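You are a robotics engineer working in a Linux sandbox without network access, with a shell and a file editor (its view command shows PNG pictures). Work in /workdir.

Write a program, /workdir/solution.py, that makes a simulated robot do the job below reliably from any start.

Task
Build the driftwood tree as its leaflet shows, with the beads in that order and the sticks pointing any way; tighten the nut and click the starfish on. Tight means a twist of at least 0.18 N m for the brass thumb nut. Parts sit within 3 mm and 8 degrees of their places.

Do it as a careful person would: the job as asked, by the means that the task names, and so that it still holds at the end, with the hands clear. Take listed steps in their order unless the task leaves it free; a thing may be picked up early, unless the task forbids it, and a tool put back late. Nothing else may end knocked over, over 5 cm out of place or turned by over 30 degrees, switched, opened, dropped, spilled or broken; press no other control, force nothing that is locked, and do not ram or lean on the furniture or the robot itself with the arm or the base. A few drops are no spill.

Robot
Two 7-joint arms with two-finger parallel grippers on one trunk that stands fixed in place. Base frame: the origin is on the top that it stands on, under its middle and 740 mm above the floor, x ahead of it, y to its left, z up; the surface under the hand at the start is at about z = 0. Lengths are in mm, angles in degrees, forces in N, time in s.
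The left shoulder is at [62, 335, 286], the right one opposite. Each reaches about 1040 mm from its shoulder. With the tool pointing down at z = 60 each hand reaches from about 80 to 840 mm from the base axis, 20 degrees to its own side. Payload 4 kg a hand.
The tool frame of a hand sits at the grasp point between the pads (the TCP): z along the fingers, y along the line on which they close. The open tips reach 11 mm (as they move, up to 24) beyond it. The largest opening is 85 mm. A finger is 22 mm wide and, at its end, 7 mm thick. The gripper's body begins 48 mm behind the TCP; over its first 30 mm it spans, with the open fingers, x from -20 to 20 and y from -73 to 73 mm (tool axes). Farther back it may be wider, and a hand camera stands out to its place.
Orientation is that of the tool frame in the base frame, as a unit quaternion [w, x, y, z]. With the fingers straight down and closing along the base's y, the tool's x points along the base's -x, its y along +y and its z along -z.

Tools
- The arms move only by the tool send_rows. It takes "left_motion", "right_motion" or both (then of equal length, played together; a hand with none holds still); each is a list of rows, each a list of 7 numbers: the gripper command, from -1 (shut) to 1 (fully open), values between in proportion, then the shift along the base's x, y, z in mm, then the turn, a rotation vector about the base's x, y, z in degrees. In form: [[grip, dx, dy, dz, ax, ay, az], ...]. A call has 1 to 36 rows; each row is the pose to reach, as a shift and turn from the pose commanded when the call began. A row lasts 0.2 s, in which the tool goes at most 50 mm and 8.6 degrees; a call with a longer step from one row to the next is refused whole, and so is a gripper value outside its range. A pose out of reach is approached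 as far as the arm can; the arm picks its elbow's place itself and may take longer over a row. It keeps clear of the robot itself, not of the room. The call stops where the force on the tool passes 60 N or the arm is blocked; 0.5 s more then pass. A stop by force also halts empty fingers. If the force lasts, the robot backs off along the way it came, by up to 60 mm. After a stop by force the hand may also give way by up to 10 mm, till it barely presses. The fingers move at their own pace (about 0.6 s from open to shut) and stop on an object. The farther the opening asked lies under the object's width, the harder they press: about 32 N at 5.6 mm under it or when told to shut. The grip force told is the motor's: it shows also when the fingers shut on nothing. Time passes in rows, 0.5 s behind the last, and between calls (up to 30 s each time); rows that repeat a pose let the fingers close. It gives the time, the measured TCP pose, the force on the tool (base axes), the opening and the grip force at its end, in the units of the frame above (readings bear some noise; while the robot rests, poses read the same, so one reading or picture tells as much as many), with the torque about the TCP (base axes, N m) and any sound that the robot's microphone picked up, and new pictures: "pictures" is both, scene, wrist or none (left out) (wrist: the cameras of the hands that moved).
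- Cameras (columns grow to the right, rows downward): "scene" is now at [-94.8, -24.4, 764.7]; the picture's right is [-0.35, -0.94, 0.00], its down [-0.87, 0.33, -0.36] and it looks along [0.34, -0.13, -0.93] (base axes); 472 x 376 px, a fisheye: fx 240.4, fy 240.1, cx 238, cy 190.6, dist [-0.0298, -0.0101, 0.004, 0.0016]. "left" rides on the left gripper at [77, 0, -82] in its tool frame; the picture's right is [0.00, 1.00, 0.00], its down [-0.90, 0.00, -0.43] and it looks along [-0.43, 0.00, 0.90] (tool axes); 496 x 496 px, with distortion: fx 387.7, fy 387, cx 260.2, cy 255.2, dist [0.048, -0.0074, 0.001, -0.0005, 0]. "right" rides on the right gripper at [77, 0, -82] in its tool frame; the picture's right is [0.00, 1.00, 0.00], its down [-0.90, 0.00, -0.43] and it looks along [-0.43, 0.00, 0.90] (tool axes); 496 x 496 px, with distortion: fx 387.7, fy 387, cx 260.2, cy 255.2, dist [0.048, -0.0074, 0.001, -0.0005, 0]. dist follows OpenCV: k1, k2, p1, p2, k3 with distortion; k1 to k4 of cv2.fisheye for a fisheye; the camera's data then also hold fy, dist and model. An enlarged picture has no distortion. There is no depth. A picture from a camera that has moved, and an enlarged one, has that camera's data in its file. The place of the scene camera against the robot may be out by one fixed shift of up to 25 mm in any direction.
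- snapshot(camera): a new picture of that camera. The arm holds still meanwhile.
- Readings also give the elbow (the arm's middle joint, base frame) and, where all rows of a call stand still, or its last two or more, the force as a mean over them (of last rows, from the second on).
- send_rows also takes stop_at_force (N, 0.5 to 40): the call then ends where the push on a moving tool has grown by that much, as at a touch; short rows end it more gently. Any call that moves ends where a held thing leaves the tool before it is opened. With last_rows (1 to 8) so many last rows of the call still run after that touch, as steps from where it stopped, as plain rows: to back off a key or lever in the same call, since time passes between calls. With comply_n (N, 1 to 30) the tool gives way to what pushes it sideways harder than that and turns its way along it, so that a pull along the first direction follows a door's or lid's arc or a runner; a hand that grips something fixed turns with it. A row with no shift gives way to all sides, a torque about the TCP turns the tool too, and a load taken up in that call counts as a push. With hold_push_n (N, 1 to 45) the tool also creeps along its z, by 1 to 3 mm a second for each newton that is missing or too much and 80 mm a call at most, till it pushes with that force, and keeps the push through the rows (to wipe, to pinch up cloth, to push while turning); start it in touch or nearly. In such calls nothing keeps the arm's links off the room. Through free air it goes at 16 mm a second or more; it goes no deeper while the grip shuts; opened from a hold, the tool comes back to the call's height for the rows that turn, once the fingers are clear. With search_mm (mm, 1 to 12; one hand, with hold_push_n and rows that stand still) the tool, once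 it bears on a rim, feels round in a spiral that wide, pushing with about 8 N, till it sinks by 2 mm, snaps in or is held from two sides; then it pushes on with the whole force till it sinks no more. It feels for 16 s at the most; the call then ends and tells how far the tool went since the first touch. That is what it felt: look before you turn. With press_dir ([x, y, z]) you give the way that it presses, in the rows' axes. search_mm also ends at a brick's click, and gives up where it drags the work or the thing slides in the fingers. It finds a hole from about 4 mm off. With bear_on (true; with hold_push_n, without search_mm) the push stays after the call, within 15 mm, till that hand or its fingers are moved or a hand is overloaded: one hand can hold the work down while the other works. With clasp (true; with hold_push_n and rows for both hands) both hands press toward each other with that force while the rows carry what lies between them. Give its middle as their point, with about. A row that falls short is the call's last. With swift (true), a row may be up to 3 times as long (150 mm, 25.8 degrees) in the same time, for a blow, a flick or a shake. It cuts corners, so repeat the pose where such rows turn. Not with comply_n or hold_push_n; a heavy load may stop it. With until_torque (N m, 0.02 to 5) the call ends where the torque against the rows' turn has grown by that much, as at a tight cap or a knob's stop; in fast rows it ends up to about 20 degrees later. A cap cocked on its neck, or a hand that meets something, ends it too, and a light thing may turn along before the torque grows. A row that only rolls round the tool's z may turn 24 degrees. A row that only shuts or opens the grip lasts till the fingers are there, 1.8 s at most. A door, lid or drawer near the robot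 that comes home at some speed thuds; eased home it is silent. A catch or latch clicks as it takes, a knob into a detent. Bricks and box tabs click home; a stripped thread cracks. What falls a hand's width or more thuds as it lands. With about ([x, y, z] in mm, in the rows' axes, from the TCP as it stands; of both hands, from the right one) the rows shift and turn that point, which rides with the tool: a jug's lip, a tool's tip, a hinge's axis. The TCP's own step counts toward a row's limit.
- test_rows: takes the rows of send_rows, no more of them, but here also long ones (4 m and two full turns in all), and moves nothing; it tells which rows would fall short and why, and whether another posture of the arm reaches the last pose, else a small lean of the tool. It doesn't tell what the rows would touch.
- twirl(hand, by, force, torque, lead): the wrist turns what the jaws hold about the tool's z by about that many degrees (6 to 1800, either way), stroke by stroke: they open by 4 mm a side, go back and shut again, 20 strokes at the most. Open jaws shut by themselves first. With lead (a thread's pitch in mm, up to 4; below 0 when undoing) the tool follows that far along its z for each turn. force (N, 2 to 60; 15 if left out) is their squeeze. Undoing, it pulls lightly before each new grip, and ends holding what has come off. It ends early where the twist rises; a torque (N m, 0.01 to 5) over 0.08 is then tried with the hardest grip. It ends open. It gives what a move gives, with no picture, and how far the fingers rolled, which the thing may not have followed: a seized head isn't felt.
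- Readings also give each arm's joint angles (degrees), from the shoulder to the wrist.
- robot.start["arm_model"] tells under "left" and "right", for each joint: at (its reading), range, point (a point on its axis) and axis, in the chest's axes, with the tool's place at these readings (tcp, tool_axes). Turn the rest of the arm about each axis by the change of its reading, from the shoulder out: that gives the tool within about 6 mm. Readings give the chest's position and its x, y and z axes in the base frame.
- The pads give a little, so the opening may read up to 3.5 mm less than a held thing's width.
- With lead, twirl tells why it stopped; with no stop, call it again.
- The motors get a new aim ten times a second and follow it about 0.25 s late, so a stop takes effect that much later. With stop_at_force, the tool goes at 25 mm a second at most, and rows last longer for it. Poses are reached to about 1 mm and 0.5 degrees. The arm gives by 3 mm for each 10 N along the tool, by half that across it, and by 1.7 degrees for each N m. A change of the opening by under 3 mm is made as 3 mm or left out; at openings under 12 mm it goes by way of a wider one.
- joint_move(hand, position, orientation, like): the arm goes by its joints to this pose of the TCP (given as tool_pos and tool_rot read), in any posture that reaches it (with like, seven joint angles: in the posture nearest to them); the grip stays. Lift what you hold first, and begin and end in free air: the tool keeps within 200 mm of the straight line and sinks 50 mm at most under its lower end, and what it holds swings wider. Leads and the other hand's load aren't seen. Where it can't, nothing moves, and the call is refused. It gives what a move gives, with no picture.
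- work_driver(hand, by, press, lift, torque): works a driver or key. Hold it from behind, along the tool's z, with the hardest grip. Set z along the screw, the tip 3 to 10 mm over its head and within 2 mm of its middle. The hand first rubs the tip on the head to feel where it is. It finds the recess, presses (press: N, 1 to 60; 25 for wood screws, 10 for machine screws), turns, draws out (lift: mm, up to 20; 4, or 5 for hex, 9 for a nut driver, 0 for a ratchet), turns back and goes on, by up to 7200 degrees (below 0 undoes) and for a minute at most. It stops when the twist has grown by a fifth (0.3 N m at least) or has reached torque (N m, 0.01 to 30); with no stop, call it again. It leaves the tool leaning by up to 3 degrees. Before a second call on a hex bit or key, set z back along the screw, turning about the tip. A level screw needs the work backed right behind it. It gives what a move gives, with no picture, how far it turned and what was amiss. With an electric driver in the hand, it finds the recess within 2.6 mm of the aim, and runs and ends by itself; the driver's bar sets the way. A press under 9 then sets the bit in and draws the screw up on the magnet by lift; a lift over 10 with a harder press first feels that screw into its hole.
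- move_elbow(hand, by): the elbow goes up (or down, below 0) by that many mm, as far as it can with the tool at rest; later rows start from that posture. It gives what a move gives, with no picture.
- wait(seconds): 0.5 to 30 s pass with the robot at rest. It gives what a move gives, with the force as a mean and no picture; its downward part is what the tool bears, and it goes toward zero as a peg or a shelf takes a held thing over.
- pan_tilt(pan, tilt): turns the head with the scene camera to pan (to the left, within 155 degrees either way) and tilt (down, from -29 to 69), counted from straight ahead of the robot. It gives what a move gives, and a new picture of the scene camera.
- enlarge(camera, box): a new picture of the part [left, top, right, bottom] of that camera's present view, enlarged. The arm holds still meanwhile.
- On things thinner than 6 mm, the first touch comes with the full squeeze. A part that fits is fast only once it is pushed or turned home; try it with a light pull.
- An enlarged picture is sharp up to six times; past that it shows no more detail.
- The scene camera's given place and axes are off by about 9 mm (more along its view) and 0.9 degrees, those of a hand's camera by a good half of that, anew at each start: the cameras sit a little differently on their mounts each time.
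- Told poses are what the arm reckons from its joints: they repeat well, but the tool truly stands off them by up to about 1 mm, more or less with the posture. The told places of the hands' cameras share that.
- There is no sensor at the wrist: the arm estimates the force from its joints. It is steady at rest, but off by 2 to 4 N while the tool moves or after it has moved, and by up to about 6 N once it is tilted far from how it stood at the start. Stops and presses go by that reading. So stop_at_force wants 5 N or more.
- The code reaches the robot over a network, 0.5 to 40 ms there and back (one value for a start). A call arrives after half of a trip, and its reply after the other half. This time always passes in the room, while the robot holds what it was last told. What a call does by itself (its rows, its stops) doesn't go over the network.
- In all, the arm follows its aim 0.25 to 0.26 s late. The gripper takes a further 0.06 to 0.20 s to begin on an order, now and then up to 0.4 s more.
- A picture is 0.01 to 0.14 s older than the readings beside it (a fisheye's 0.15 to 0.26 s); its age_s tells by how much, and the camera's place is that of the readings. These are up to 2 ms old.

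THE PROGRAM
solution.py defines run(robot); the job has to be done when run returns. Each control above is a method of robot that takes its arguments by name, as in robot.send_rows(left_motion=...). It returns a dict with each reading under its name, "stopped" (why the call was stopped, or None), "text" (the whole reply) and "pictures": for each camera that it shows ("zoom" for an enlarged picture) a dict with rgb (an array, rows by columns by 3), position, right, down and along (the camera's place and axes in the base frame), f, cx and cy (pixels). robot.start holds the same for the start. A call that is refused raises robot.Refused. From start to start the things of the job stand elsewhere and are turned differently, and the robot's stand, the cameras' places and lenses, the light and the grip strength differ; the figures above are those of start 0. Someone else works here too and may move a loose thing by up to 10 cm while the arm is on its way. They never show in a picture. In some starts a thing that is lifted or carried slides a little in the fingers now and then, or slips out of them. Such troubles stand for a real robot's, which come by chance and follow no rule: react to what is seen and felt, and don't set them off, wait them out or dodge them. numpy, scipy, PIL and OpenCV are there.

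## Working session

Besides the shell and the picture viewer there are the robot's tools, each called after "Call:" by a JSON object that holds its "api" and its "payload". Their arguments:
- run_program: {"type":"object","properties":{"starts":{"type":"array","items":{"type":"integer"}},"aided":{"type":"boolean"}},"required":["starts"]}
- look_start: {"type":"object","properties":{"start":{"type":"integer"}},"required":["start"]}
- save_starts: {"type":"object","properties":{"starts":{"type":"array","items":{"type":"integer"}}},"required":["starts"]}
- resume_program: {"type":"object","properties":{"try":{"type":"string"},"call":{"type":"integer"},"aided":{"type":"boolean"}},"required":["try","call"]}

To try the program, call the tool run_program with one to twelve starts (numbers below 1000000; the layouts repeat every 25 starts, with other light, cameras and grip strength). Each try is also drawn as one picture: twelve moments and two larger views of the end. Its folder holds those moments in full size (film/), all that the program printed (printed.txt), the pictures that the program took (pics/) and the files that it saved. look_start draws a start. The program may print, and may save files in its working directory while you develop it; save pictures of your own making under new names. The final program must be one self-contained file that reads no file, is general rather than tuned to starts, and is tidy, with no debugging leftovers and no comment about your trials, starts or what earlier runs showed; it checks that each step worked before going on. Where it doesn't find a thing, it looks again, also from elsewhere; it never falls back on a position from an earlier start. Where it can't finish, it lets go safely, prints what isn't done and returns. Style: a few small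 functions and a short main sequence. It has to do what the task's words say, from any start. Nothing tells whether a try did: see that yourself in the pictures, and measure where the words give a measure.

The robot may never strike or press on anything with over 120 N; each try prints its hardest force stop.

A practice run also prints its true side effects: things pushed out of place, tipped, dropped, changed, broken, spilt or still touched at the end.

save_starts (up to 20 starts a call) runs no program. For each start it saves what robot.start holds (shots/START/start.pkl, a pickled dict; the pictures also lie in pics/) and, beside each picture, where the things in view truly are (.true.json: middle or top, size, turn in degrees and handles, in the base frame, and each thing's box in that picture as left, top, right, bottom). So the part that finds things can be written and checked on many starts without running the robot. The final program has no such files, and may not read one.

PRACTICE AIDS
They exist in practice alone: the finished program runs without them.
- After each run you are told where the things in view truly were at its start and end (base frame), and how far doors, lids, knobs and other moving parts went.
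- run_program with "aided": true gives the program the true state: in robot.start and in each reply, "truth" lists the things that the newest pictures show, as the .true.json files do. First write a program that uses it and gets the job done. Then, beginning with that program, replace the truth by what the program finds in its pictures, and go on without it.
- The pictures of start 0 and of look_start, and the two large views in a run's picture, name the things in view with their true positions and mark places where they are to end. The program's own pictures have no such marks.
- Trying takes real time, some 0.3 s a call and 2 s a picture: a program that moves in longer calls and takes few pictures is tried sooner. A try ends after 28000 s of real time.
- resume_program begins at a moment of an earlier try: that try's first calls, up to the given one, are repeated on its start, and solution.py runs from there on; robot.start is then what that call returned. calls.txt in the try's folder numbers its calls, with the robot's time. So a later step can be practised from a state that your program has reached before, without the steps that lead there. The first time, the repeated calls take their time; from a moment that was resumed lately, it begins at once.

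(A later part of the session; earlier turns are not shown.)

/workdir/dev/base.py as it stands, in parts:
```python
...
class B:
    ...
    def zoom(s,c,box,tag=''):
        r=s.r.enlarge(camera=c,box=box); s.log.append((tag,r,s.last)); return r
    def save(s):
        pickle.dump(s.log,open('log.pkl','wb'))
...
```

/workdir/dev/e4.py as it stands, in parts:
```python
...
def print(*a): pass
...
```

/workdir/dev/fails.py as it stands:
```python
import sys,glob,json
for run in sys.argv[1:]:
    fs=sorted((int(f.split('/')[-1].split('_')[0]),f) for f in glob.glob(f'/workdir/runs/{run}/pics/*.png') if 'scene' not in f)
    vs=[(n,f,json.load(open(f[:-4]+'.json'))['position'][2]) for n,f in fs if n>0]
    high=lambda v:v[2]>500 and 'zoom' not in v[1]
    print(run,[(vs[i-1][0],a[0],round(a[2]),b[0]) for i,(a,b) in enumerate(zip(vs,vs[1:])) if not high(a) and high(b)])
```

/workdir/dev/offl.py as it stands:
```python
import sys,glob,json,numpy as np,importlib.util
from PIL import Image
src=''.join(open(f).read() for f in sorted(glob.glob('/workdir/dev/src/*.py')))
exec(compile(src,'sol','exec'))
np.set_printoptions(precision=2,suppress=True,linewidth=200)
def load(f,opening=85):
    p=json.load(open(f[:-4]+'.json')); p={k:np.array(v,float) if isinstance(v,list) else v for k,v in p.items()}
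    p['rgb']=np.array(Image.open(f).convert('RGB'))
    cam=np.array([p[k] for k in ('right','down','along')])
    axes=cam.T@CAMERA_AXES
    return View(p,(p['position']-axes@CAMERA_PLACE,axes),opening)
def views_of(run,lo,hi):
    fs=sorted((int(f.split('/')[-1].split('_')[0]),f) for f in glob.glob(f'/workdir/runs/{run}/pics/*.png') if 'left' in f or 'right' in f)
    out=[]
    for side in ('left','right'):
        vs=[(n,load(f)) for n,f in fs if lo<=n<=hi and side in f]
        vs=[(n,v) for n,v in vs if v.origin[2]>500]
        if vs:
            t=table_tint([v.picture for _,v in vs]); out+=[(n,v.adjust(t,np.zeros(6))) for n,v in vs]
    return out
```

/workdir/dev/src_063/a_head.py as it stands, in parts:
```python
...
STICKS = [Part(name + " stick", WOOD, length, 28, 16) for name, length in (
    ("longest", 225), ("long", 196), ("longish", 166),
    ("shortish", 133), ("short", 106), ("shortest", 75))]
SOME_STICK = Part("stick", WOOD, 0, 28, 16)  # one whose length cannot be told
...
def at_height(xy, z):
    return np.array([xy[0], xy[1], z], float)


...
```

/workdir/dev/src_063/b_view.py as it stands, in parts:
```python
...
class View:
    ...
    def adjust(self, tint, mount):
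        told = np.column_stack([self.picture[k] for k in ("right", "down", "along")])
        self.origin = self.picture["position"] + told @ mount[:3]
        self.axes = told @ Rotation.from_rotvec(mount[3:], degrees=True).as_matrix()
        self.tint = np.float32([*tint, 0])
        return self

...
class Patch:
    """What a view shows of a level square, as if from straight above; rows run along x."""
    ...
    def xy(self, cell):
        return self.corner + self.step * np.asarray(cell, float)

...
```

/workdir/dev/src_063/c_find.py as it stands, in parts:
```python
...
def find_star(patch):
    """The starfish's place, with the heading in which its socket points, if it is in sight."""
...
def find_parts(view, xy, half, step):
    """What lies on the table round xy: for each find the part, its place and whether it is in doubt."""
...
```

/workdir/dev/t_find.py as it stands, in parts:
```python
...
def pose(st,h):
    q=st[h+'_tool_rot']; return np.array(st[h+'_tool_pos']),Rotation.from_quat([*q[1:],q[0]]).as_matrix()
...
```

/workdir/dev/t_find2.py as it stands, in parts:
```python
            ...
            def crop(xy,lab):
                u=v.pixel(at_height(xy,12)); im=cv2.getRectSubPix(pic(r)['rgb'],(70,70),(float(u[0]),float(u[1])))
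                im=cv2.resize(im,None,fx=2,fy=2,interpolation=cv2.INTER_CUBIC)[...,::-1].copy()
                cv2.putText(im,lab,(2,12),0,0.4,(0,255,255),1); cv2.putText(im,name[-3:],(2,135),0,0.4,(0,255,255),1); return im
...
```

View /workdir/dev/m.png

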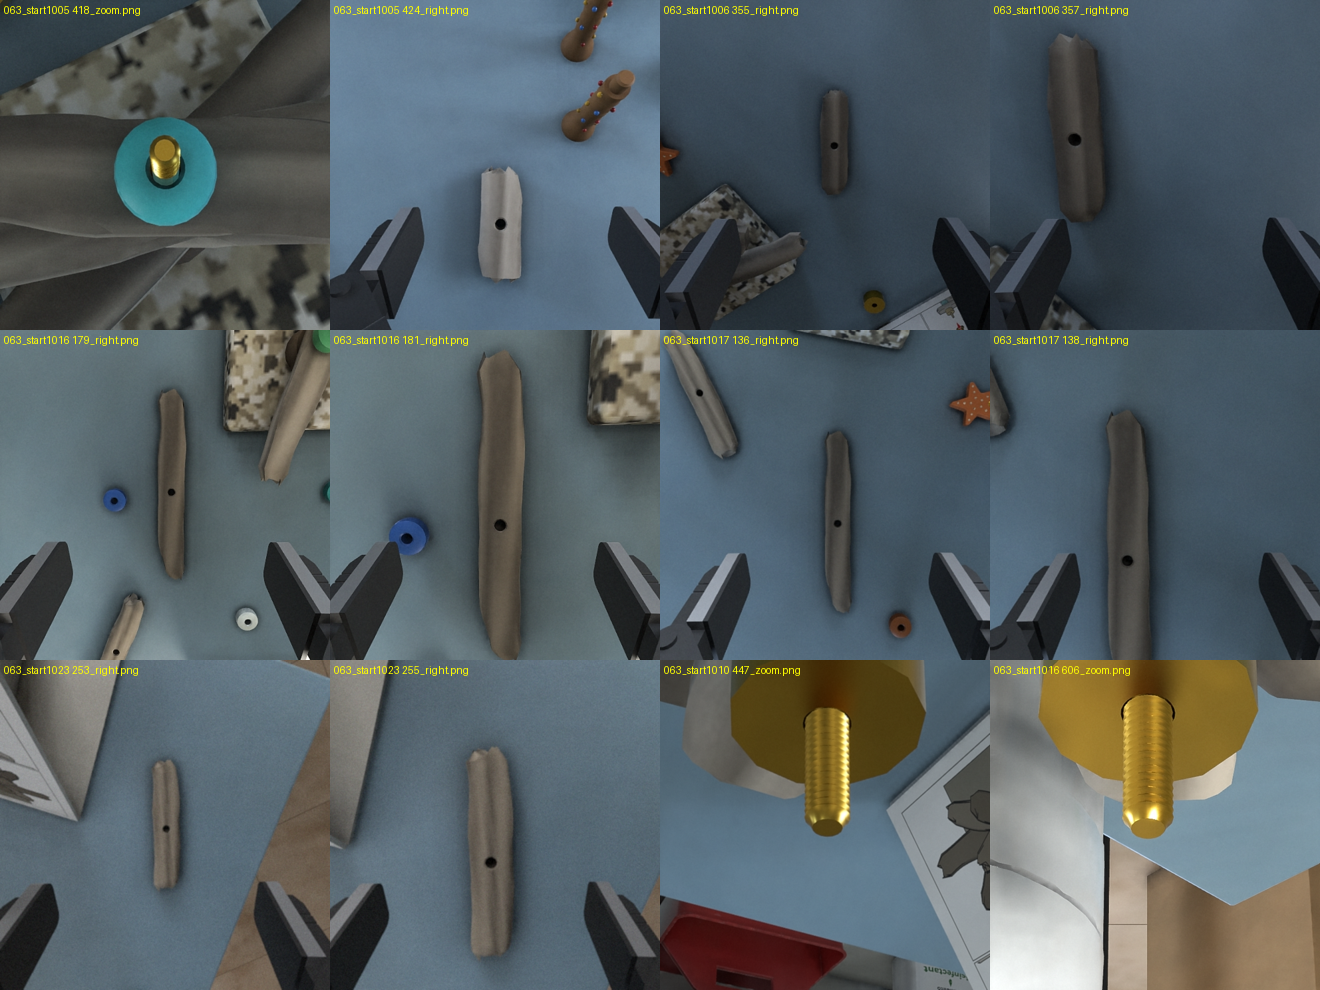

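```bash
cd /workdir/dev && cat > t_moved.py <<'EOF'
from offl import *
for run,n,nxt,part in (('063_start1005',424,435,5),('063_start1016',181,192,1),('063_start1023',255,266,3)):
    part=STICKS[part]
    sv=views_of(run,nxt,nxt+30)
    tint=[v.tint[:2] for k,v in sv if glob.glob(f'/workdir/runs/{run}/pics/{k:03d}_right.png')][0]
    v=load(f'/workdir/runs/{run}/pics/{n:03d}_right.png').adjust(tint,np.zeros(6))
    print(run,'last look',[(p.name,pl.xy.round(),round(pl.heading)) for p,pl,_ in find_parts(v,v.pose[0][:2],130,1) if p in (part,SOME_STICK)])
    print('   survey',[(pl.xy.round(),round(pl.heading)) for k,w in sv for p,pl,_ in find_parts(w,w.origin[:2],400,1.25) if p is part][:4])
EOF
python3 t_moved.py
```

```text
063_start1005 last look [('shortest stick', array([210., 422.]), 90)]
   survey [(array([229., 362.]), 74), (array([230., 363.]), 73)]
063_start1016 last look [('long stick', array([ 314., -395.]), -180)]
   survey [(array([ 255., -410.]), -175), (array([ 253., -410.]), -175), (array([ 253., -409.]), -176)]
063_start1023 last look [('shortish stick', array([ 553., -280.]), -161)]
   survey [(array([ 518., -243.]), -162), (array([ 508., -231.]), -166), (array([ 508., -233.]), -166), (array([ 508., -235.]), -166)]
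```

Call:
{"api": "run_program", "payload": {"starts": [1025,1029,1032,1034,1036,1038,1039,1040,1043,1047]}}

```text
start 1025: the program ran to its end; ended at 1141 s after 566 calls; force stops 0; side effects: none; picture: runs/064_start1025/film.png
truly, at the start (base frame, mm): stone foot middle [306.0, -57.0, 114.0], turned -87.0 degrees; longest driftwood stick middle [452.0, 123.0, 8.0], turned -81.0 degrees; green sea glass bead middle [451.0, -472.0, 6.0], turned -167.0 degrees; long driftwood stick middle [175.0, -268.0, 8.0], turned 85.0 degrees; blue sea glass bead middle [370.0, -381.0, 6.0], turned 43.0 degrees; longish driftwood stick middle [190.0, 49.0, 8.0], turned -97.0 degrees; white sea glass bead middle [436.0, -225.0, 6.0], turned 9.0 degrees; shortish driftwood stick middle [352.0, -302.0, 8.0], turned 152.0 degrees; brown sea glass bead middle [357.0, -450.0, 6.0], turned 146.0 degrees; short driftwood stick middle [350.0, 241.0, 8.0], turned -74.0 degrees; teal sea glass bead middle [208.0, -399.0, 6.0], turned -93.0 degrees; shortest driftwood stick middle [152.0, 192.0, 8.0], turned 46.0 degrees; brass thumb nut middle [465.0, -66.0, 6.0], turned 88.0 degrees; starfish topper middle [521.0, -385.0, 8.0], turned -97.0 degrees; driftwood tree leaflet middle [637.0, -60.0, 133.0], turned -89.0 degrees; palm crown middle [445.0, 419.0, 15.0], turned -90.0 degrees
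truly, at the end (base frame, mm): stone foot middle [306.0, -57.0, 114.0], turned -87.0 degrees; longest driftwood stick middle [306.0, -56.0, 52.0], turned -119.0 degrees; long driftwood stick middle [306.0, -56.0, 80.0], turned 61.0 degrees; longish driftwood stick middle [306.0, -57.0, 108.0], turned -120.0 degrees; shortish driftwood stick middle [306.0, -56.0, 136.0], turned 61.0 degrees; short driftwood stick middle [307.0, -58.0, 164.0], turned -60.0 degrees; shortest driftwood stick middle [307.0, -55.0, 192.0], turned 60.0 degrees; brass thumb nut middle [306.0, -57.0, 205.0], turned 82.0 degrees; starfish topper middle [306.0, -57.0, 247.0], turned -88.0 degrees; keeper cottage middle [270.0, 535.0, 19.0], turned -90.0 degrees
The longest stick: it slipped out of the fingers. Trying again.
The starfish: it slipped out of the fingers. Trying again.

start 1029: the program ran to its end; ended at 1026 s after 486 calls; force stops 0; side effects: none; picture: runs/064_start1029/film.png
truly, at the start (base frame, mm): stone foot middle [345.0, -49.0, 114.0], turned -99.0 degrees; longest driftwood stick middle [438.0, 344.0, 8.0], turned 98.0 degrees; green sea glass bead middle [471.0, -136.0, 6.0], turned -92.0 degrees; long driftwood stick middle [214.0, -206.0, 8.0], turned 88.0 degrees; blue sea glass bead middle [446.0, -212.0, 6.0], turned -137.0 degrees; longish driftwood stick middle [236.0, 201.0, 8.0], turned 108.0 degrees; shortish driftwood stick middle [335.0, -209.0, 8.0], turned -30.0 degrees; brown sea glass bead middle [484.0, -260.0, 6.0], turned 92.0 degrees; short driftwood stick middle [331.0, 242.0, 8.0], turned -119.0 degrees; teal sea glass bead middle [418.0, 86.0, 6.0], turned 148.0 degrees; shortest driftwood stick middle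 [323.0, 377.0, 8.0], turned -161.0 degrees; brass thumb nut middle [489.0, 145.0, 6.0], turned -5.0 degrees; starfish topper middle [341.0, 110.0, 8.0], turned 158.0 degrees; driftwood tree leaflet middle [631.0, 10.0, 133.0], turned -90.0 degrees; palm crown middle [445.0, 519.0, 15.0], turned -90.0 degrees; palm crown middle [350.0, 519.0, 15.0], turned -90.0 degrees
truly, at the end (base frame, mm): stone foot middle [345.0, -49.0, 114.0], turned -99.0 degrees; longest driftwood stick middle [344.0, -49.0, 52.0], turned 31.0 degrees; green sea glass bead middle [345.0, -49.0, 66.0], turned -45.0 degrees; long driftwood stick middle [344.0, -49.0, 80.0], turned 29.0 degrees; longish driftwood stick middle [344.0, -48.0, 108.0], turned 120.0 degrees; shortish driftwood stick middle [345.0, -48.0, 136.0], turned -30.0 degrees; short driftwood stick middle [344.0, -50.0, 164.0], turned -136.0 degrees; shortest driftwood stick middle [344.0, -50.0, 192.0], turned -121.0 degrees; brass thumb nut middle [345.0, -49.0, 205.0], turned -69.0 degrees; starfish topper middle [345.0, -49.0, 247.0], turned -9.0 degrees; palm trunk middle [260.0, 545.0, 37.0], turned -90.0 degrees; palm trunk middle [260.0, 485.0, 37.0], turned -90.0 degrees; palm crown middle [350.0, 519.0, 15.0], turned -90.0 degrees

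start 1032: the program ran to its end; ended at 1020 s after 497 calls; force stops 0; side effects: none; picture: runs/064_start1032/film.png
truly, at the start (base frame, mm): stone foot middle [337.0, -13.0, 114.0], turned -104.0 degrees; longest driftwood stick middle [446.0, 344.0, 8.0], turned 80.0 degrees; green sea glass bead middle [435.0, -378.0, 6.0], turned 90.0 degrees; long driftwood stick middle [304.0, -226.0, 8.0], turned -90.0 degrees; blue sea glass bead middle [445.0, -299.0, 6.0], turned -37.0 degrees; longish driftwood stick middle [206.0, 204.0, 8.0], turned 64.0 degrees; shortish driftwood stick middle [192.0, -83.0, 8.0], turned 85.0 degrees; short driftwood stick middle [342.0, 181.0, 8.0], turned 130.0 degrees; teal sea glass bead middle [470.0, -63.0, 6.0], turned -92.0 degrees; shortest driftwood stick middle [301.0, 339.0, 8.0], turned -25.0 degrees; brass thumb nut middle [489.0, -170.0, 6.0], turned 87.0 degrees; starfish topper middle [402.0, -221.0, 8.0], turned 75.0 degrees; driftwood tree leaflet middle [608.0, 77.0, 133.0], turned -89.0 degrees
truly, at the end (base frame, mm): stone foot middle [337.0, -13.0, 114.0], turned -104.0 degrees; longest driftwood stick middle [337.0, -13.0, 52.0], turned -119.0 degrees; long driftwood stick middle [338.0, -13.0, 80.0], turned -75.0 degrees; longish driftwood stick middle [337.0, -12.0, 108.0], turned 59.0 degrees; shortish driftwood stick middle [337.0, -13.0, 136.0], turned -120.0 degrees; short driftwood stick middle [338.0, -12.0, 164.0], turned 59.0 degrees; shortest driftwood stick middle [338.0, -14.0, 192.0], turned -61.0 degrees; brass thumb nut middle [337.0, -13.0, 205.0], turned 106.0 degrees; starfish topper middle [337.0, -13.0, 247.0], turned -14.0 degrees; palm trunk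 middle [260.0, 545.0, 37.0], turned -90.0 degrees; palm trunk middle [260.0, 485.0, 37.0], turned -90.0 degrees; palm crown middle [350.0, 519.0, 15.0], turned -90.0 degrees

start 1034: the program ran to its end; ended at 1055 s after 521 calls; force stops 0; side effects: none; picture: runs/064_start1034/film.png
truly, at the start (base frame, mm): stone foot middle [333.0, 3.0, 114.0], turned -92.0 degrees; longest driftwood stick middle [444.0, 217.0, 8.0], turned 77.0 degrees; green sea glass bead middle [440.0, -126.0, 6.0], turned 174.0 degrees; long driftwood stick middle [193.0, -225.0, 8.0], turned 85.0 degrees; blue sea glass bead middle [406.0, -343.0, 6.0], turned -167.0 degrees; longish driftwood stick middle [220.0, 290.0, 8.0], turned 47.0 degrees; white sea glass bead middle [401.0, -232.0, 6.0], turned 108.0 degrees; shortish driftwood stick middle [522.0, -280.0, 8.0], turned -139.0 degrees; brown sea glass bead middle [333.0, -135.0, 6.0], turned 79.0 degrees; short driftwood stick middle [184.0, -31.0, 8.0], turned 72.0 degrees; shortest driftwood stick middle [275.0, 126.0, 8.0], turned 169.0 degrees; brass thumb nut middle [452.0, 25.0, 6.0], turned 10.0 degrees; starfish topper middle [315.0, -222.0, 8.0], turned -39.0 degrees; driftwood tree leaflet middle [631.0, 10.0, 133.0], turned -90.0 degrees
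truly, at the end (base frame, mm): stone foot middle [333.0, 3.0, 114.0], turned -92.0 degrees; longest driftwood stick middle [333.0, 3.0, 52.0], turned 45.0 degrees; long driftwood stick middle [333.0, 3.0, 80.0], turned -29.0 degrees; longish driftwood stick middle [333.0, 3.0, 108.0], turned 45.0 degrees; shortish driftwood stick middle [333.0, 4.0, 136.0], turned -29.0 degrees; short driftwood stick middle [333.0, 3.0, 164.0], turned -15.0 degrees; shortest driftwood stick middle [332.0, 2.0, 192.0], turned -121.0 degrees; brass thumb nut middle [333.0, 3.0, 205.0], turned -56.0 degrees; starfish topper middle [333.0, 3.0, 247.0], turned 178.0 degrees; palm trunk middle [260.0, 545.0, 37.0], turned -90.0 degrees; palm trunk middle [260.0, 485.0, 37.0], turned -90.0 degrees; palm crown middle [350.0, 519.0, 15.0], turned -90.0 degrees
The short stick: the fingers did not close on it. Trying again.

start 1036: the program ran to its end; ended at 969 s after 482 calls; force stops 0; side effects: none; picture: runs/064_start1036/film.png
truly, at the start (base frame, mm): stone foot middle [207.0, -71.0, 114.0], turned -84.0 degrees; longest driftwood stick middle [352.0, 19.0, 8.0], turned -91.0 degrees; green sea glass bead middle [397.0, -230.0, 6.0], turned -38.0 degrees; long driftwood stick middle [250.0, -281.0, 8.0], turned 112.0 degrees; blue sea glass bead middle [337.0, -193.0, 6.0], turned 77.0 degrees; longish driftwood stick middle [281.0, 100.0, 8.0], turned -72.0 degrees; white sea glass bead middle [419.0, -138.0, 6.0], turned -109.0 degrees; shortish driftwood stick middle [376.0, -428.0, 8.0], turned 4.0 degrees; brown sea glass bead middle [436.0, -362.0, 6.0], turned -36.0 degrees; short driftwood stick middle [397.0, 234.0, 8.0], turned 59.0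 degrees; teal sea glass bead middle [362.0, -303.0, 6.0], turned -176.0 degrees; shortest driftwood stick middle [154.0, 103.0, 8.0], turned -87.0 degrees; brass thumb nut middle [428.0, -44.0, 6.0], turned 59.0 degrees; starfish topper middle [616.0, -311.0, 8.0], turned -4.0 degrees; driftwood tree leaflet middle [614.0, 33.0, 133.0], turned -93.0 degrees; palm crown middle [445.0, 419.0, 15.0], turned -90.0 degrees
truly, at the end (base frame, mm): stone foot middle [207.0, -71.0, 114.0], turned -84.0 degrees; longest driftwood stick middle [207.0, -70.0, 52.0], turned -150.0 degrees; long driftwood stick middle [207.0, -71.0, 80.0], turned 180.0 degrees; longish driftwood stick middle [206.0, -70.0, 108.0], turned -151.0 degrees; shortish driftwood stick middle [206.0, -72.0, 136.0], turned 150.0 degrees; short driftwood stick middle [207.0, -70.0, 164.0], turned 30.0 degrees; shortest driftwood stick middle [205.0, -72.0, 192.0], turned -151.0 degrees; brass thumb nut middle [207.0, -71.0, 205.0], turned 23.0 degrees; starfish topper middle [207.0, -71.0, 247.0], turned -84.0 degrees; keeper cottage middle [270.0, 535.0, 19.0], turned -90.0 degrees

start 1038: the program ran to its end; ended at 882 s after 445 calls; force stops 0; side effects: none; picture: runs/064_start1038/film.png
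truly, at the start (base frame, mm): stone foot middle [309.0, 28.0, 114.0], turned -96.0 degrees; longest driftwood stick middle [107.0, 101.0, 8.0], turned 94.0 degrees; green sea glass bead middle [379.0, 132.0, 6.0], turned -121.0 degrees; long driftwood stick middle [300.0, -92.0, 8.0], turned -171.0 degrees; longish driftwood stick middle [497.0, 320.0, 8.0], turned -93.0 degrees; white sea glass bead middle [274.0, -367.0, 6.0], turned -53.0 degrees; shortish driftwood stick middle [434.0, -293.0, 8.0], turned 88.0 degrees; brown sea glass bead middle [511.0, -279.0, 6.0], turned 34.0 degrees; short driftwood stick middle [291.0, 212.0, 8.0], turned -97.0 degrees; shortest driftwood stick middle [248.0, 408.0, 8.0], turned -158.0 degrees; brass thumb nut middle [489.0, 39.0, 6.0], turned -145.0 degrees; starfish topper middle [456.0, -136.0, 8.0], turned -73.0 degrees; driftwood tree leaflet middle [635.0, 13.0, 133.0], turned -90.0 degrees
truly, at the end (base frame, mm): stone foot middle [309.0, 28.0, 114.0], turned -96.0 degrees; longest driftwood stick middle [308.0, 27.0, 52.0], turned 15.0 degrees; long driftwood stick middle [309.0, 28.0, 80.0], turned -135.0 degrees; longish driftwood stick middle [308.0, 27.0, 108.0], turned -135.0 degrees; shortish driftwood stick middle [308.0, 27.0, 136.0], turned 135.0 degrees; short driftwood stick middle [308.0, 26.0, 164.0], turned -120.0 degrees; shortest driftwood stick middle [308.0, 26.0, 192.0], turned -136.0 degrees; brass thumb nut middle [309.0, 28.0, 205.0], turned 179.0 degrees; starfish topper middle [309.0, 28.0, 247.0], turned -5.0 degrees; palm trunk middle [260.0, 545.0, 37.0], turned -90.0 degrees; palm trunk middle [260.0, 485.0, 37.0], turned -90.0 degrees

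start 1039: the program ran to its end; ended at 1014 s after 502 calls; force stops 0; side effects: none; picture: runs/064_start1039/film.png
truly, at the start (base frame, mm): stone foot middle [296.0, 4.0, 114.0], turned 105.0 degrees; longest driftwood stick middle [419.0, 255.0, 8.0], turned 90.0 degrees; green sea glass bead middle [430.0, 74.0, 6.0], turned -146.0 degrees; long driftwood stick middle [49.0, -126.0, 8.0], turned -174.0 degrees; longish driftwood stick middle [199.0, 252.0, 8.0], turned 94.0 degrees; shortish driftwood stick middle [484.0, -321.0, 8.0], turned 131.0 degrees; brown sea glass bead middle [372.0, -311.0, 6.0], turned -126.0 degrees; short driftwood stick middle [307.0, 157.0, 8.0], turned -89.0 degrees; shortest driftwood stick middle [333.0, 341.0, 8.0], turned -71.0 degrees; starfish topper middle [126.0, -17.0, 8.0], turned 95.0 degrees; driftwood tree leaflet middle [580.0, -13.0, 133.0], turned -93.0 degrees
truly, at the end (base frame, mm): stone foot middle [295.0, 4.0, 114.0], turned 105.0 degrees; longest driftwood stick middle [296.0, 4.0, 52.0], turned 135.0 degrees; green sea glass bead middle [296.0, 4.0, 66.0], turned 5.0 degrees; long driftwood stick middle [296.0, 4.0, 80.0], turned 135.0 degrees; longish driftwood stick middle [296.0, 5.0, 108.0], turned 29.0 degrees; shortish driftwood stick middle [295.0, 3.0, 136.0], turned 134.0 degrees; short driftwood stick middle [294.0, 3.0, 164.0], turned -135.0 degrees; shortest driftwood stick middle [297.0, 3.0, 192.0], turned -45.0 degrees; brass thumb nut middle [295.0, 4.0, 205.0], turned 136.0 degrees; starfish topper middle [295.0, 4.0, 247.0], turned -74.0 degrees; cottage roof middle [330.0, 585.0, 22.0], turned -90.0 degrees
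The short stick: it is not where it was. Trying again.

start 1040: the program ran to its end; ended at 1053 s after 518 calls; force stops 0; side effects: none; picture: runs/064_start1040/film.png
truly, at the start (base frame, mm): stone foot middle [391.0, -83.0, 114.0], turned 95.0 degrees; longest driftwood stick middle [439.0, 152.0, 8.0], turned -64.0 degrees; green sea glass bead middle [241.0, 20.0, 6.0], turned 179.0 degrees; long driftwood stick middle [264.0, -125.0, 8.0], turned 76.0 degrees; blue sea glass bead middle [167.0, -302.0, 6.0], turned -10.0 degrees; longish driftwood stick middle [124.0, 12.0, 8.0], turned 90.0 degrees; white sea glass bead middle [505.0, -15.0, 6.0], turned -64.0 degrees; shortish driftwood stick middle [367.0, -347.0, 8.0], turned -18.0 degrees; brown sea glass bead middle [192.0, -34.0, 6.0], turned 96.0 degrees; short driftwood stick middle [335.0, 128.0, 8.0], turned -89.0 degrees; teal sea glass bead middle [498.0, -343.0, 6.0], turned -26.0 degrees; shortest driftwood stick middle [239.0, 217.0, 8.0], turned -11.0 degrees; brass thumb nut middle [286.0, 125.0, 6.0], turned -166.0 degrees; starfish topper middle [416.0, -225.0, 8.0], turned 154.0 degrees; driftwood tree leaflet middle [642.0, -42.0, 133.0], turned -90.0 degrees
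truly, at the end (base frame, mm): stone foot middle [391.0, -83.0, 114.0], turned 95.0 degrees; longest driftwood stick middle [390.0, -84.0, 52.0], turned -60.0 degrees; long driftwood stick middle [390.0, -84.0, 80.0], turned 166.0 degrees; longish driftwood stick middle [391.0, -84.0, 108.0], turned -46.0 degrees; shortish driftwood stick middle [392.0, -83.0, 136.0], turned -135.0 degrees; short driftwood stick middle [391.0, -85.0, 164.0], turned -120.0 degrees; shortest driftwood stick middle [392.0, -83.0, 192.0], turned 59.0 degrees; brass thumb nut middle [391.0, -83.0, 205.0], turned 161.0 degrees; starfish topper middle [391.0, -83.0, 247.0], turned -175.0 degrees; palm trunk middle [260.0, 495.0, 37.0], turned -90.0 degrees; keeper cottage middle [270.0, 585.0, 19.0], turned -90.0 degrees
The long stick: it is not where it was. Trying again.

start 1043: the program ran to its end; ended at 865 s after 415 calls; force stops 0; side effects: none; picture: runs/064_start1043/film.png
truly, at the start (base frame, mm): stone foot middle [396.0, -15.0, 114.0], turned -37.0 degrees; longest driftwood stick middle [154.0, 122.0, 8.0], turned 178.0 degrees; green sea glass bead middle [169.0, -308.0, 6.0], turned -152.0 degrees; long driftwood stick middle [372.0, -164.0, 8.0], turned -10.0 degrees; blue sea glass bead middle [304.0, -280.0, 6.0], turned 114.0 degrees; longish driftwood stick middle [252.0, 247.0, 8.0], turned 162.0 degrees; white sea glass bead middle [363.0, -297.0, 6.0], turned -157.0 degrees; shortish driftwood stick middle [119.0, -204.0, 8.0], turned 79.0 degrees; brown sea glass bead middle [534.0, -277.0, 6.0], turned 115.0 degrees; short driftwood stick middle [388.0, 207.0, 8.0], turned 77.0 degrees; shortest driftwood stick middle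 [551.0, 333.0, 8.0], turned 107.0 degrees; brass thumb nut middle [471.0, 247.0, 6.0], turned 155.0 degrees; starfish topper middle [196.0, -23.0, 8.0], turned 142.0 degrees; driftwood tree leaflet middle [624.0, 28.0, 133.0], turned -92.0 degrees; palm trunk middle [260.0, 485.0, 37.0], turned -90.0 degrees; palm crown middle [445.0, 519.0, 15.0], turned -90.0 degrees
truly, at the end (base frame, mm): stone foot middle [396.0, -15.0, 114.0], turned -38.0 degrees; longest driftwood stick middle [396.0, -16.0, 52.0], turned 121.0 degrees; long driftwood stick middle [396.0, -15.0, 80.0], turned -105.0 degrees; longish driftwood stick middle [396.0, -15.0, 108.0], turned 120.0 degrees; shortish driftwood stick middle [397.0, -15.0, 136.0], turned -75.0 degrees; short driftwood stick middle [396.0, -14.0, 164.0], turned 75.0 degrees; shortest driftwood stick middle [396.0, -13.0, 192.0], turned 59.0 degrees; brass thumb nut middle [396.0, -15.0, 205.0], turned 119.0 degrees; starfish topper middle [396.0, -15.0, 247.0], turned 142.0 degrees; palm trunk middle [260.0, 545.0, 37.0], turned -90.0 degrees; palm trunk middle [260.0, 485.0, 37.0], turned -90.0 degrees

start 1047: the program ran to its end; ended at 1511 s after 741 calls; force stops 0; side effects: none; picture: runs/064_start1047/film.png
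truly, at the start (base frame, mm): stone foot middle [276.0, 12.0, 114.0], turned -91.0 degrees; longest driftwood stick middle [426.0, 257.0, 8.0], turned 97.0 degrees; green sea glass bead middle [394.0, 51.0, 6.0], turned -165.0 degrees; long driftwood stick middle [219.0, -252.0, 8.0], turned 93.0 degrees; blue sea glass bead middle [431.0, -227.0, 6.0], turned -108.0 degrees; longish driftwood stick middle [279.0, 143.0, 8.0], turned 0.0 degrees; white sea glass bead middle [372.0, -186.0, 6.0], turned -144.0 degrees; shortish driftwood stick middle [149.0, -10.0, 8.0], turned 72.0 degrees; short driftwood stick middle [59.0, 149.0, 8.0], turned 139.0 degrees; teal sea glass bead middle [515.0, -291.0, 6.0], turned 149.0 degrees; shortest driftwood stick middle [214.0, 408.0, 8.0], turned -28.0 degrees; brass thumb nut middle [442.0, 54.0, 6.0], turned 85.0 degrees; starfish topper middle [359.0, -108.0, 8.0], turned -86.0 degrees; driftwood tree leaflet middle [572.0, 26.0, 133.0], turned -90.0 degrees
truly, at the end (base frame, mm): stone foot middle [276.0, 12.0, 114.0], turned -91.0 degrees; longest driftwood stick middle [276.0, 13.0, 52.0], turned 60.0 degrees; long driftwood stick middle [275.0, 13.0, 80.0], turned 45.0 degrees; longish driftwood stick middle [276.0, 13.0, 108.0], turned 60.0 degrees; shortish driftwood stick middle [276.0, 13.0, 136.0], turned -30.0 degrees; short driftwood stick middle [274.0, 12.0, 164.0], turned -135.0 degrees; shortest driftwood stick middle [277.0, 14.0, 192.0], turned 44.0 degrees; brass thumb nut middle [276.0, 12.0, 205.0], turned 26.0 degrees; starfish topper middle [276.0, 12.0, 247.0], turned -2.0 degrees; palm crown middle [300.0, 519.0, 15.0], turned -90.0 degrees
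The starfish: it slipped out of the fingers. Trying again.
The starfish: no arm finds a free way there. Trying again.
The starfish: no arm finds a free way there. Trying again.
The starfish: it cannot be gripped as it lies. Trying again.
The starfish: no arm finds a free way there. Trying again.
The starfish: it cannot be gripped as it lies. Trying again.
```

```bash
cd /workdir; python3 dev/fails.py 064_start1047; cd dev; cat > t_1047.py <<'EOF'
from offl import *
run='064_start1047'
fs=sorted((int(f.split('/')[-1].split('_')[0]),f) for f in glob.glob(f'/workdir/runs/{run}/pics/*.png') if 'left' in f or 'right' in f)
for n,v in views_of(run,480,900):
    s=find_star(Patch(v,at_height(v.origin[:2],12),400,1.25))
    if s: print(n,s.xy.round(),round(s.heading),end='; ')
EOF
python3 t_1047.py; cat check.py | head -30; ls ../runs/064_start1047/film
```

```text
064_start1047 [(505, 507, 158, 521)]
521 [501. 250.] -148; 523 [503. 249.] -148; 527 [502. 250.] -150; 529 [500. 252.] -147; 554 [501. 250.] -148; 556 [503. 249.] -147; 560 [502. 249.] -149; 562 [500. 252.] -148; 587 [501. 250.] -148; 589 [503. 249.] -148; 593 [502. 249.] -149; 595 [501. 252.] -148; 634 [532. 258.] -155; 636 [534. 257.] -157; 640 [532. 258.] -157; 642 [531. 260.] -155; 667 [532. 257.] -155; 669 [533. 257.] -156; 673 [532. 258.] -158; 675 [531. 260.] -155; 711 [484. 265.] -151; 713 [485. 263.] -153; 715 [485. 262.] -154; 717 [485. 264.] -152; 719 [483. 266.] -149; 728 [473. 261.] -156; # check.py RUNPREFIX : per run: snaps, pinch widths, tight stops, setbacks, rss
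import glob,sys,re
for f in sorted(glob.glob(f'/workdir/runs/{sys.argv[1]}*/dev.txt')):
    t=open(f).read(); L=t.split('\n')
    print(f.split('/')[-2][9:],'snaps',t.count('heard: snap'),'presses',t.count('    press_star'),'tight',sum('torque asked' in l for l in [l for l in L if ' twirl' in l][-2:]),'slips',t.count('slipped'),'setbacks',t.count('SETBACK'),*re.findall(r'rss \d+',t))
00_0s.png
01_40s.png
02_93s.png
03_165s.png
04_238s.png
05_329s.png
06_461s.png
07_639s.png
08_898s.png
09_1110s.png
10_1310s.png
11_1511s.png
```

View /workdir/runs/064_start1047/film.png

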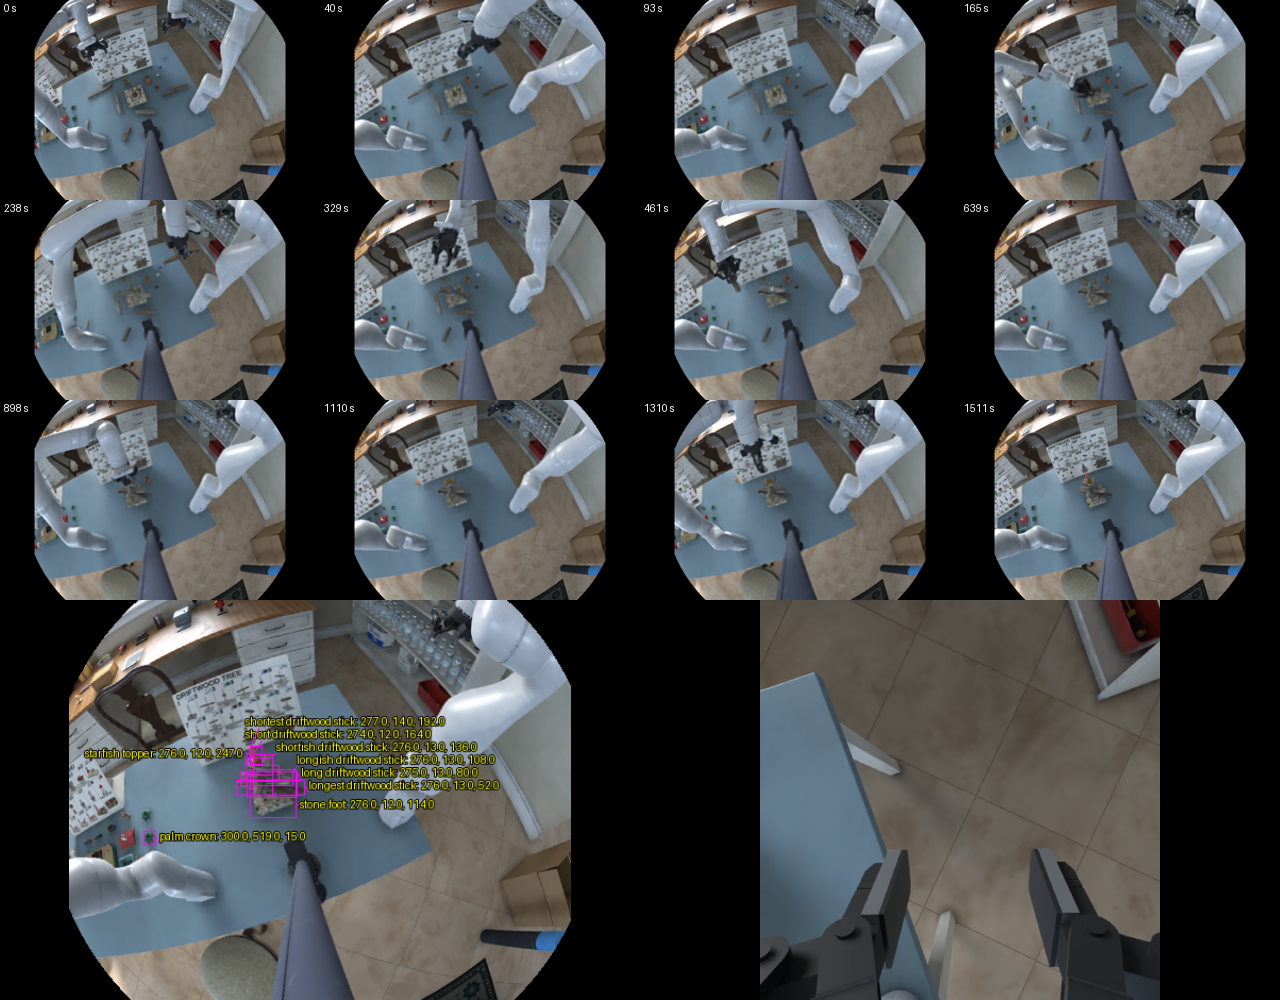

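```bash
cd /workdir && cat > dev/order.py <<'EOF'
import sys,glob,json
from PIL import Image, ImageDraw
runs=sorted(glob.glob(f'/workdir/runs/{sys.argv[1]}*')); S=90
im=Image.new('RGB',(S*14,S*len(runs)))
for r,run in enumerate(runs):
    fs=sorted(glob.glob(run+'/pics/*zoom.png'),key=lambda f:int(f.split('/')[-1].split('_')[0]))[12:]
    fs=[f for f in fs if json.load(open(f[:-4]+'.json'))['position'][2]>425][:13]
    for c,f in enumerate(fs):
        p=Image.open(f).convert('RGB'); w=p.width; im.paste(p.crop((w//5,w//5,4*w//5,4*w//5)).resize((S,S)),(S*(c+1),S*r))
    ImageDraw.Draw(im).text((4,S*r+40),run.split('_')[-1],fill=(255,255,0))
im.save('/workdir/dev/m.png')
EOF
python3 dev/order.py 064; cmp solution.py runs/064_start1047/solution.py && cmp solution.py dev/final_063.py && echo same; grep -n "open(\|truth\|pickle\|import os\|dbg\|TODO" solution.py; grep -n "#" solution.py | grep -v "# ----" | cut -c1-170
```

```text
same
17:# The kit. A tint is [log(red / green), log(blue / green)], less that of the table top.
24:SOME_STICK = Part("stick", WOOD, 0, 28, 16)  # one whose length cannot be told
29:STAR = Part("starfish", CORAL, 80, 35, 24)  # placed and gripped at the tips of its two legs
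30:STAR_MIDDLE, STAR_MOUTH, STAR_LEAN = -19.5, np.array([14.5, 0, 12]), 97  # as it lies, from there along its heading
32:THREAD_START = 206  # how far the nut slides down the rod
33:STAR_GRIP, STAR_THICKNESS = 250, 9  # where the finger tips take the starfish on the rod, and what they find
233:    if free.min() < 0.6 or not np.std(light + light[::-1]) < 0.24:  # the sum evens out a shadow, but not speckles
411:TRAVEL = 360      # height of the TCP on the way from one place to another
412:KNEE = 150        # on this last stretch down, the hand may come in at a slant
413:THREAD_TILT = 50  # so the rod passes the camera, which then looks down through a held part's hole
594:        self.shaft = self.position[:2]  # where it last was at travel height
711:Load = namedtuple("Load", "part point skew origin")  # skew: the hand's heading less the part's
821:PLAY = 14  # how much wider than a part the fingers come to it and leave it
907:TWIST = 0.25  # N m; well over what counts as tight, and short of where the fingers slip
908:HOLE_RINGS, NUT_RINGS = (3.6, 4.6), (3.1, 13.3)  # radii of the round edges that show from above
```

View /workdir/dev/m.png

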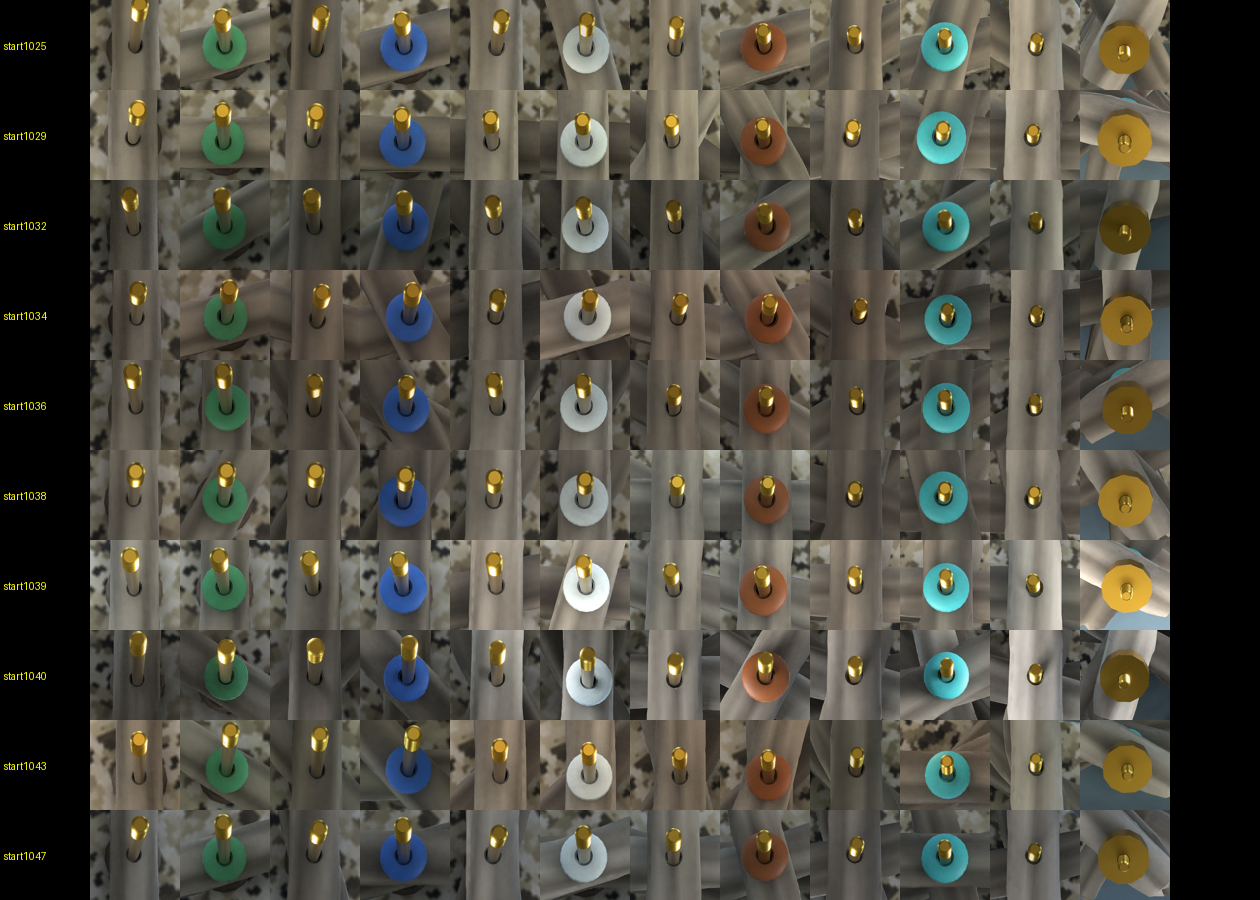

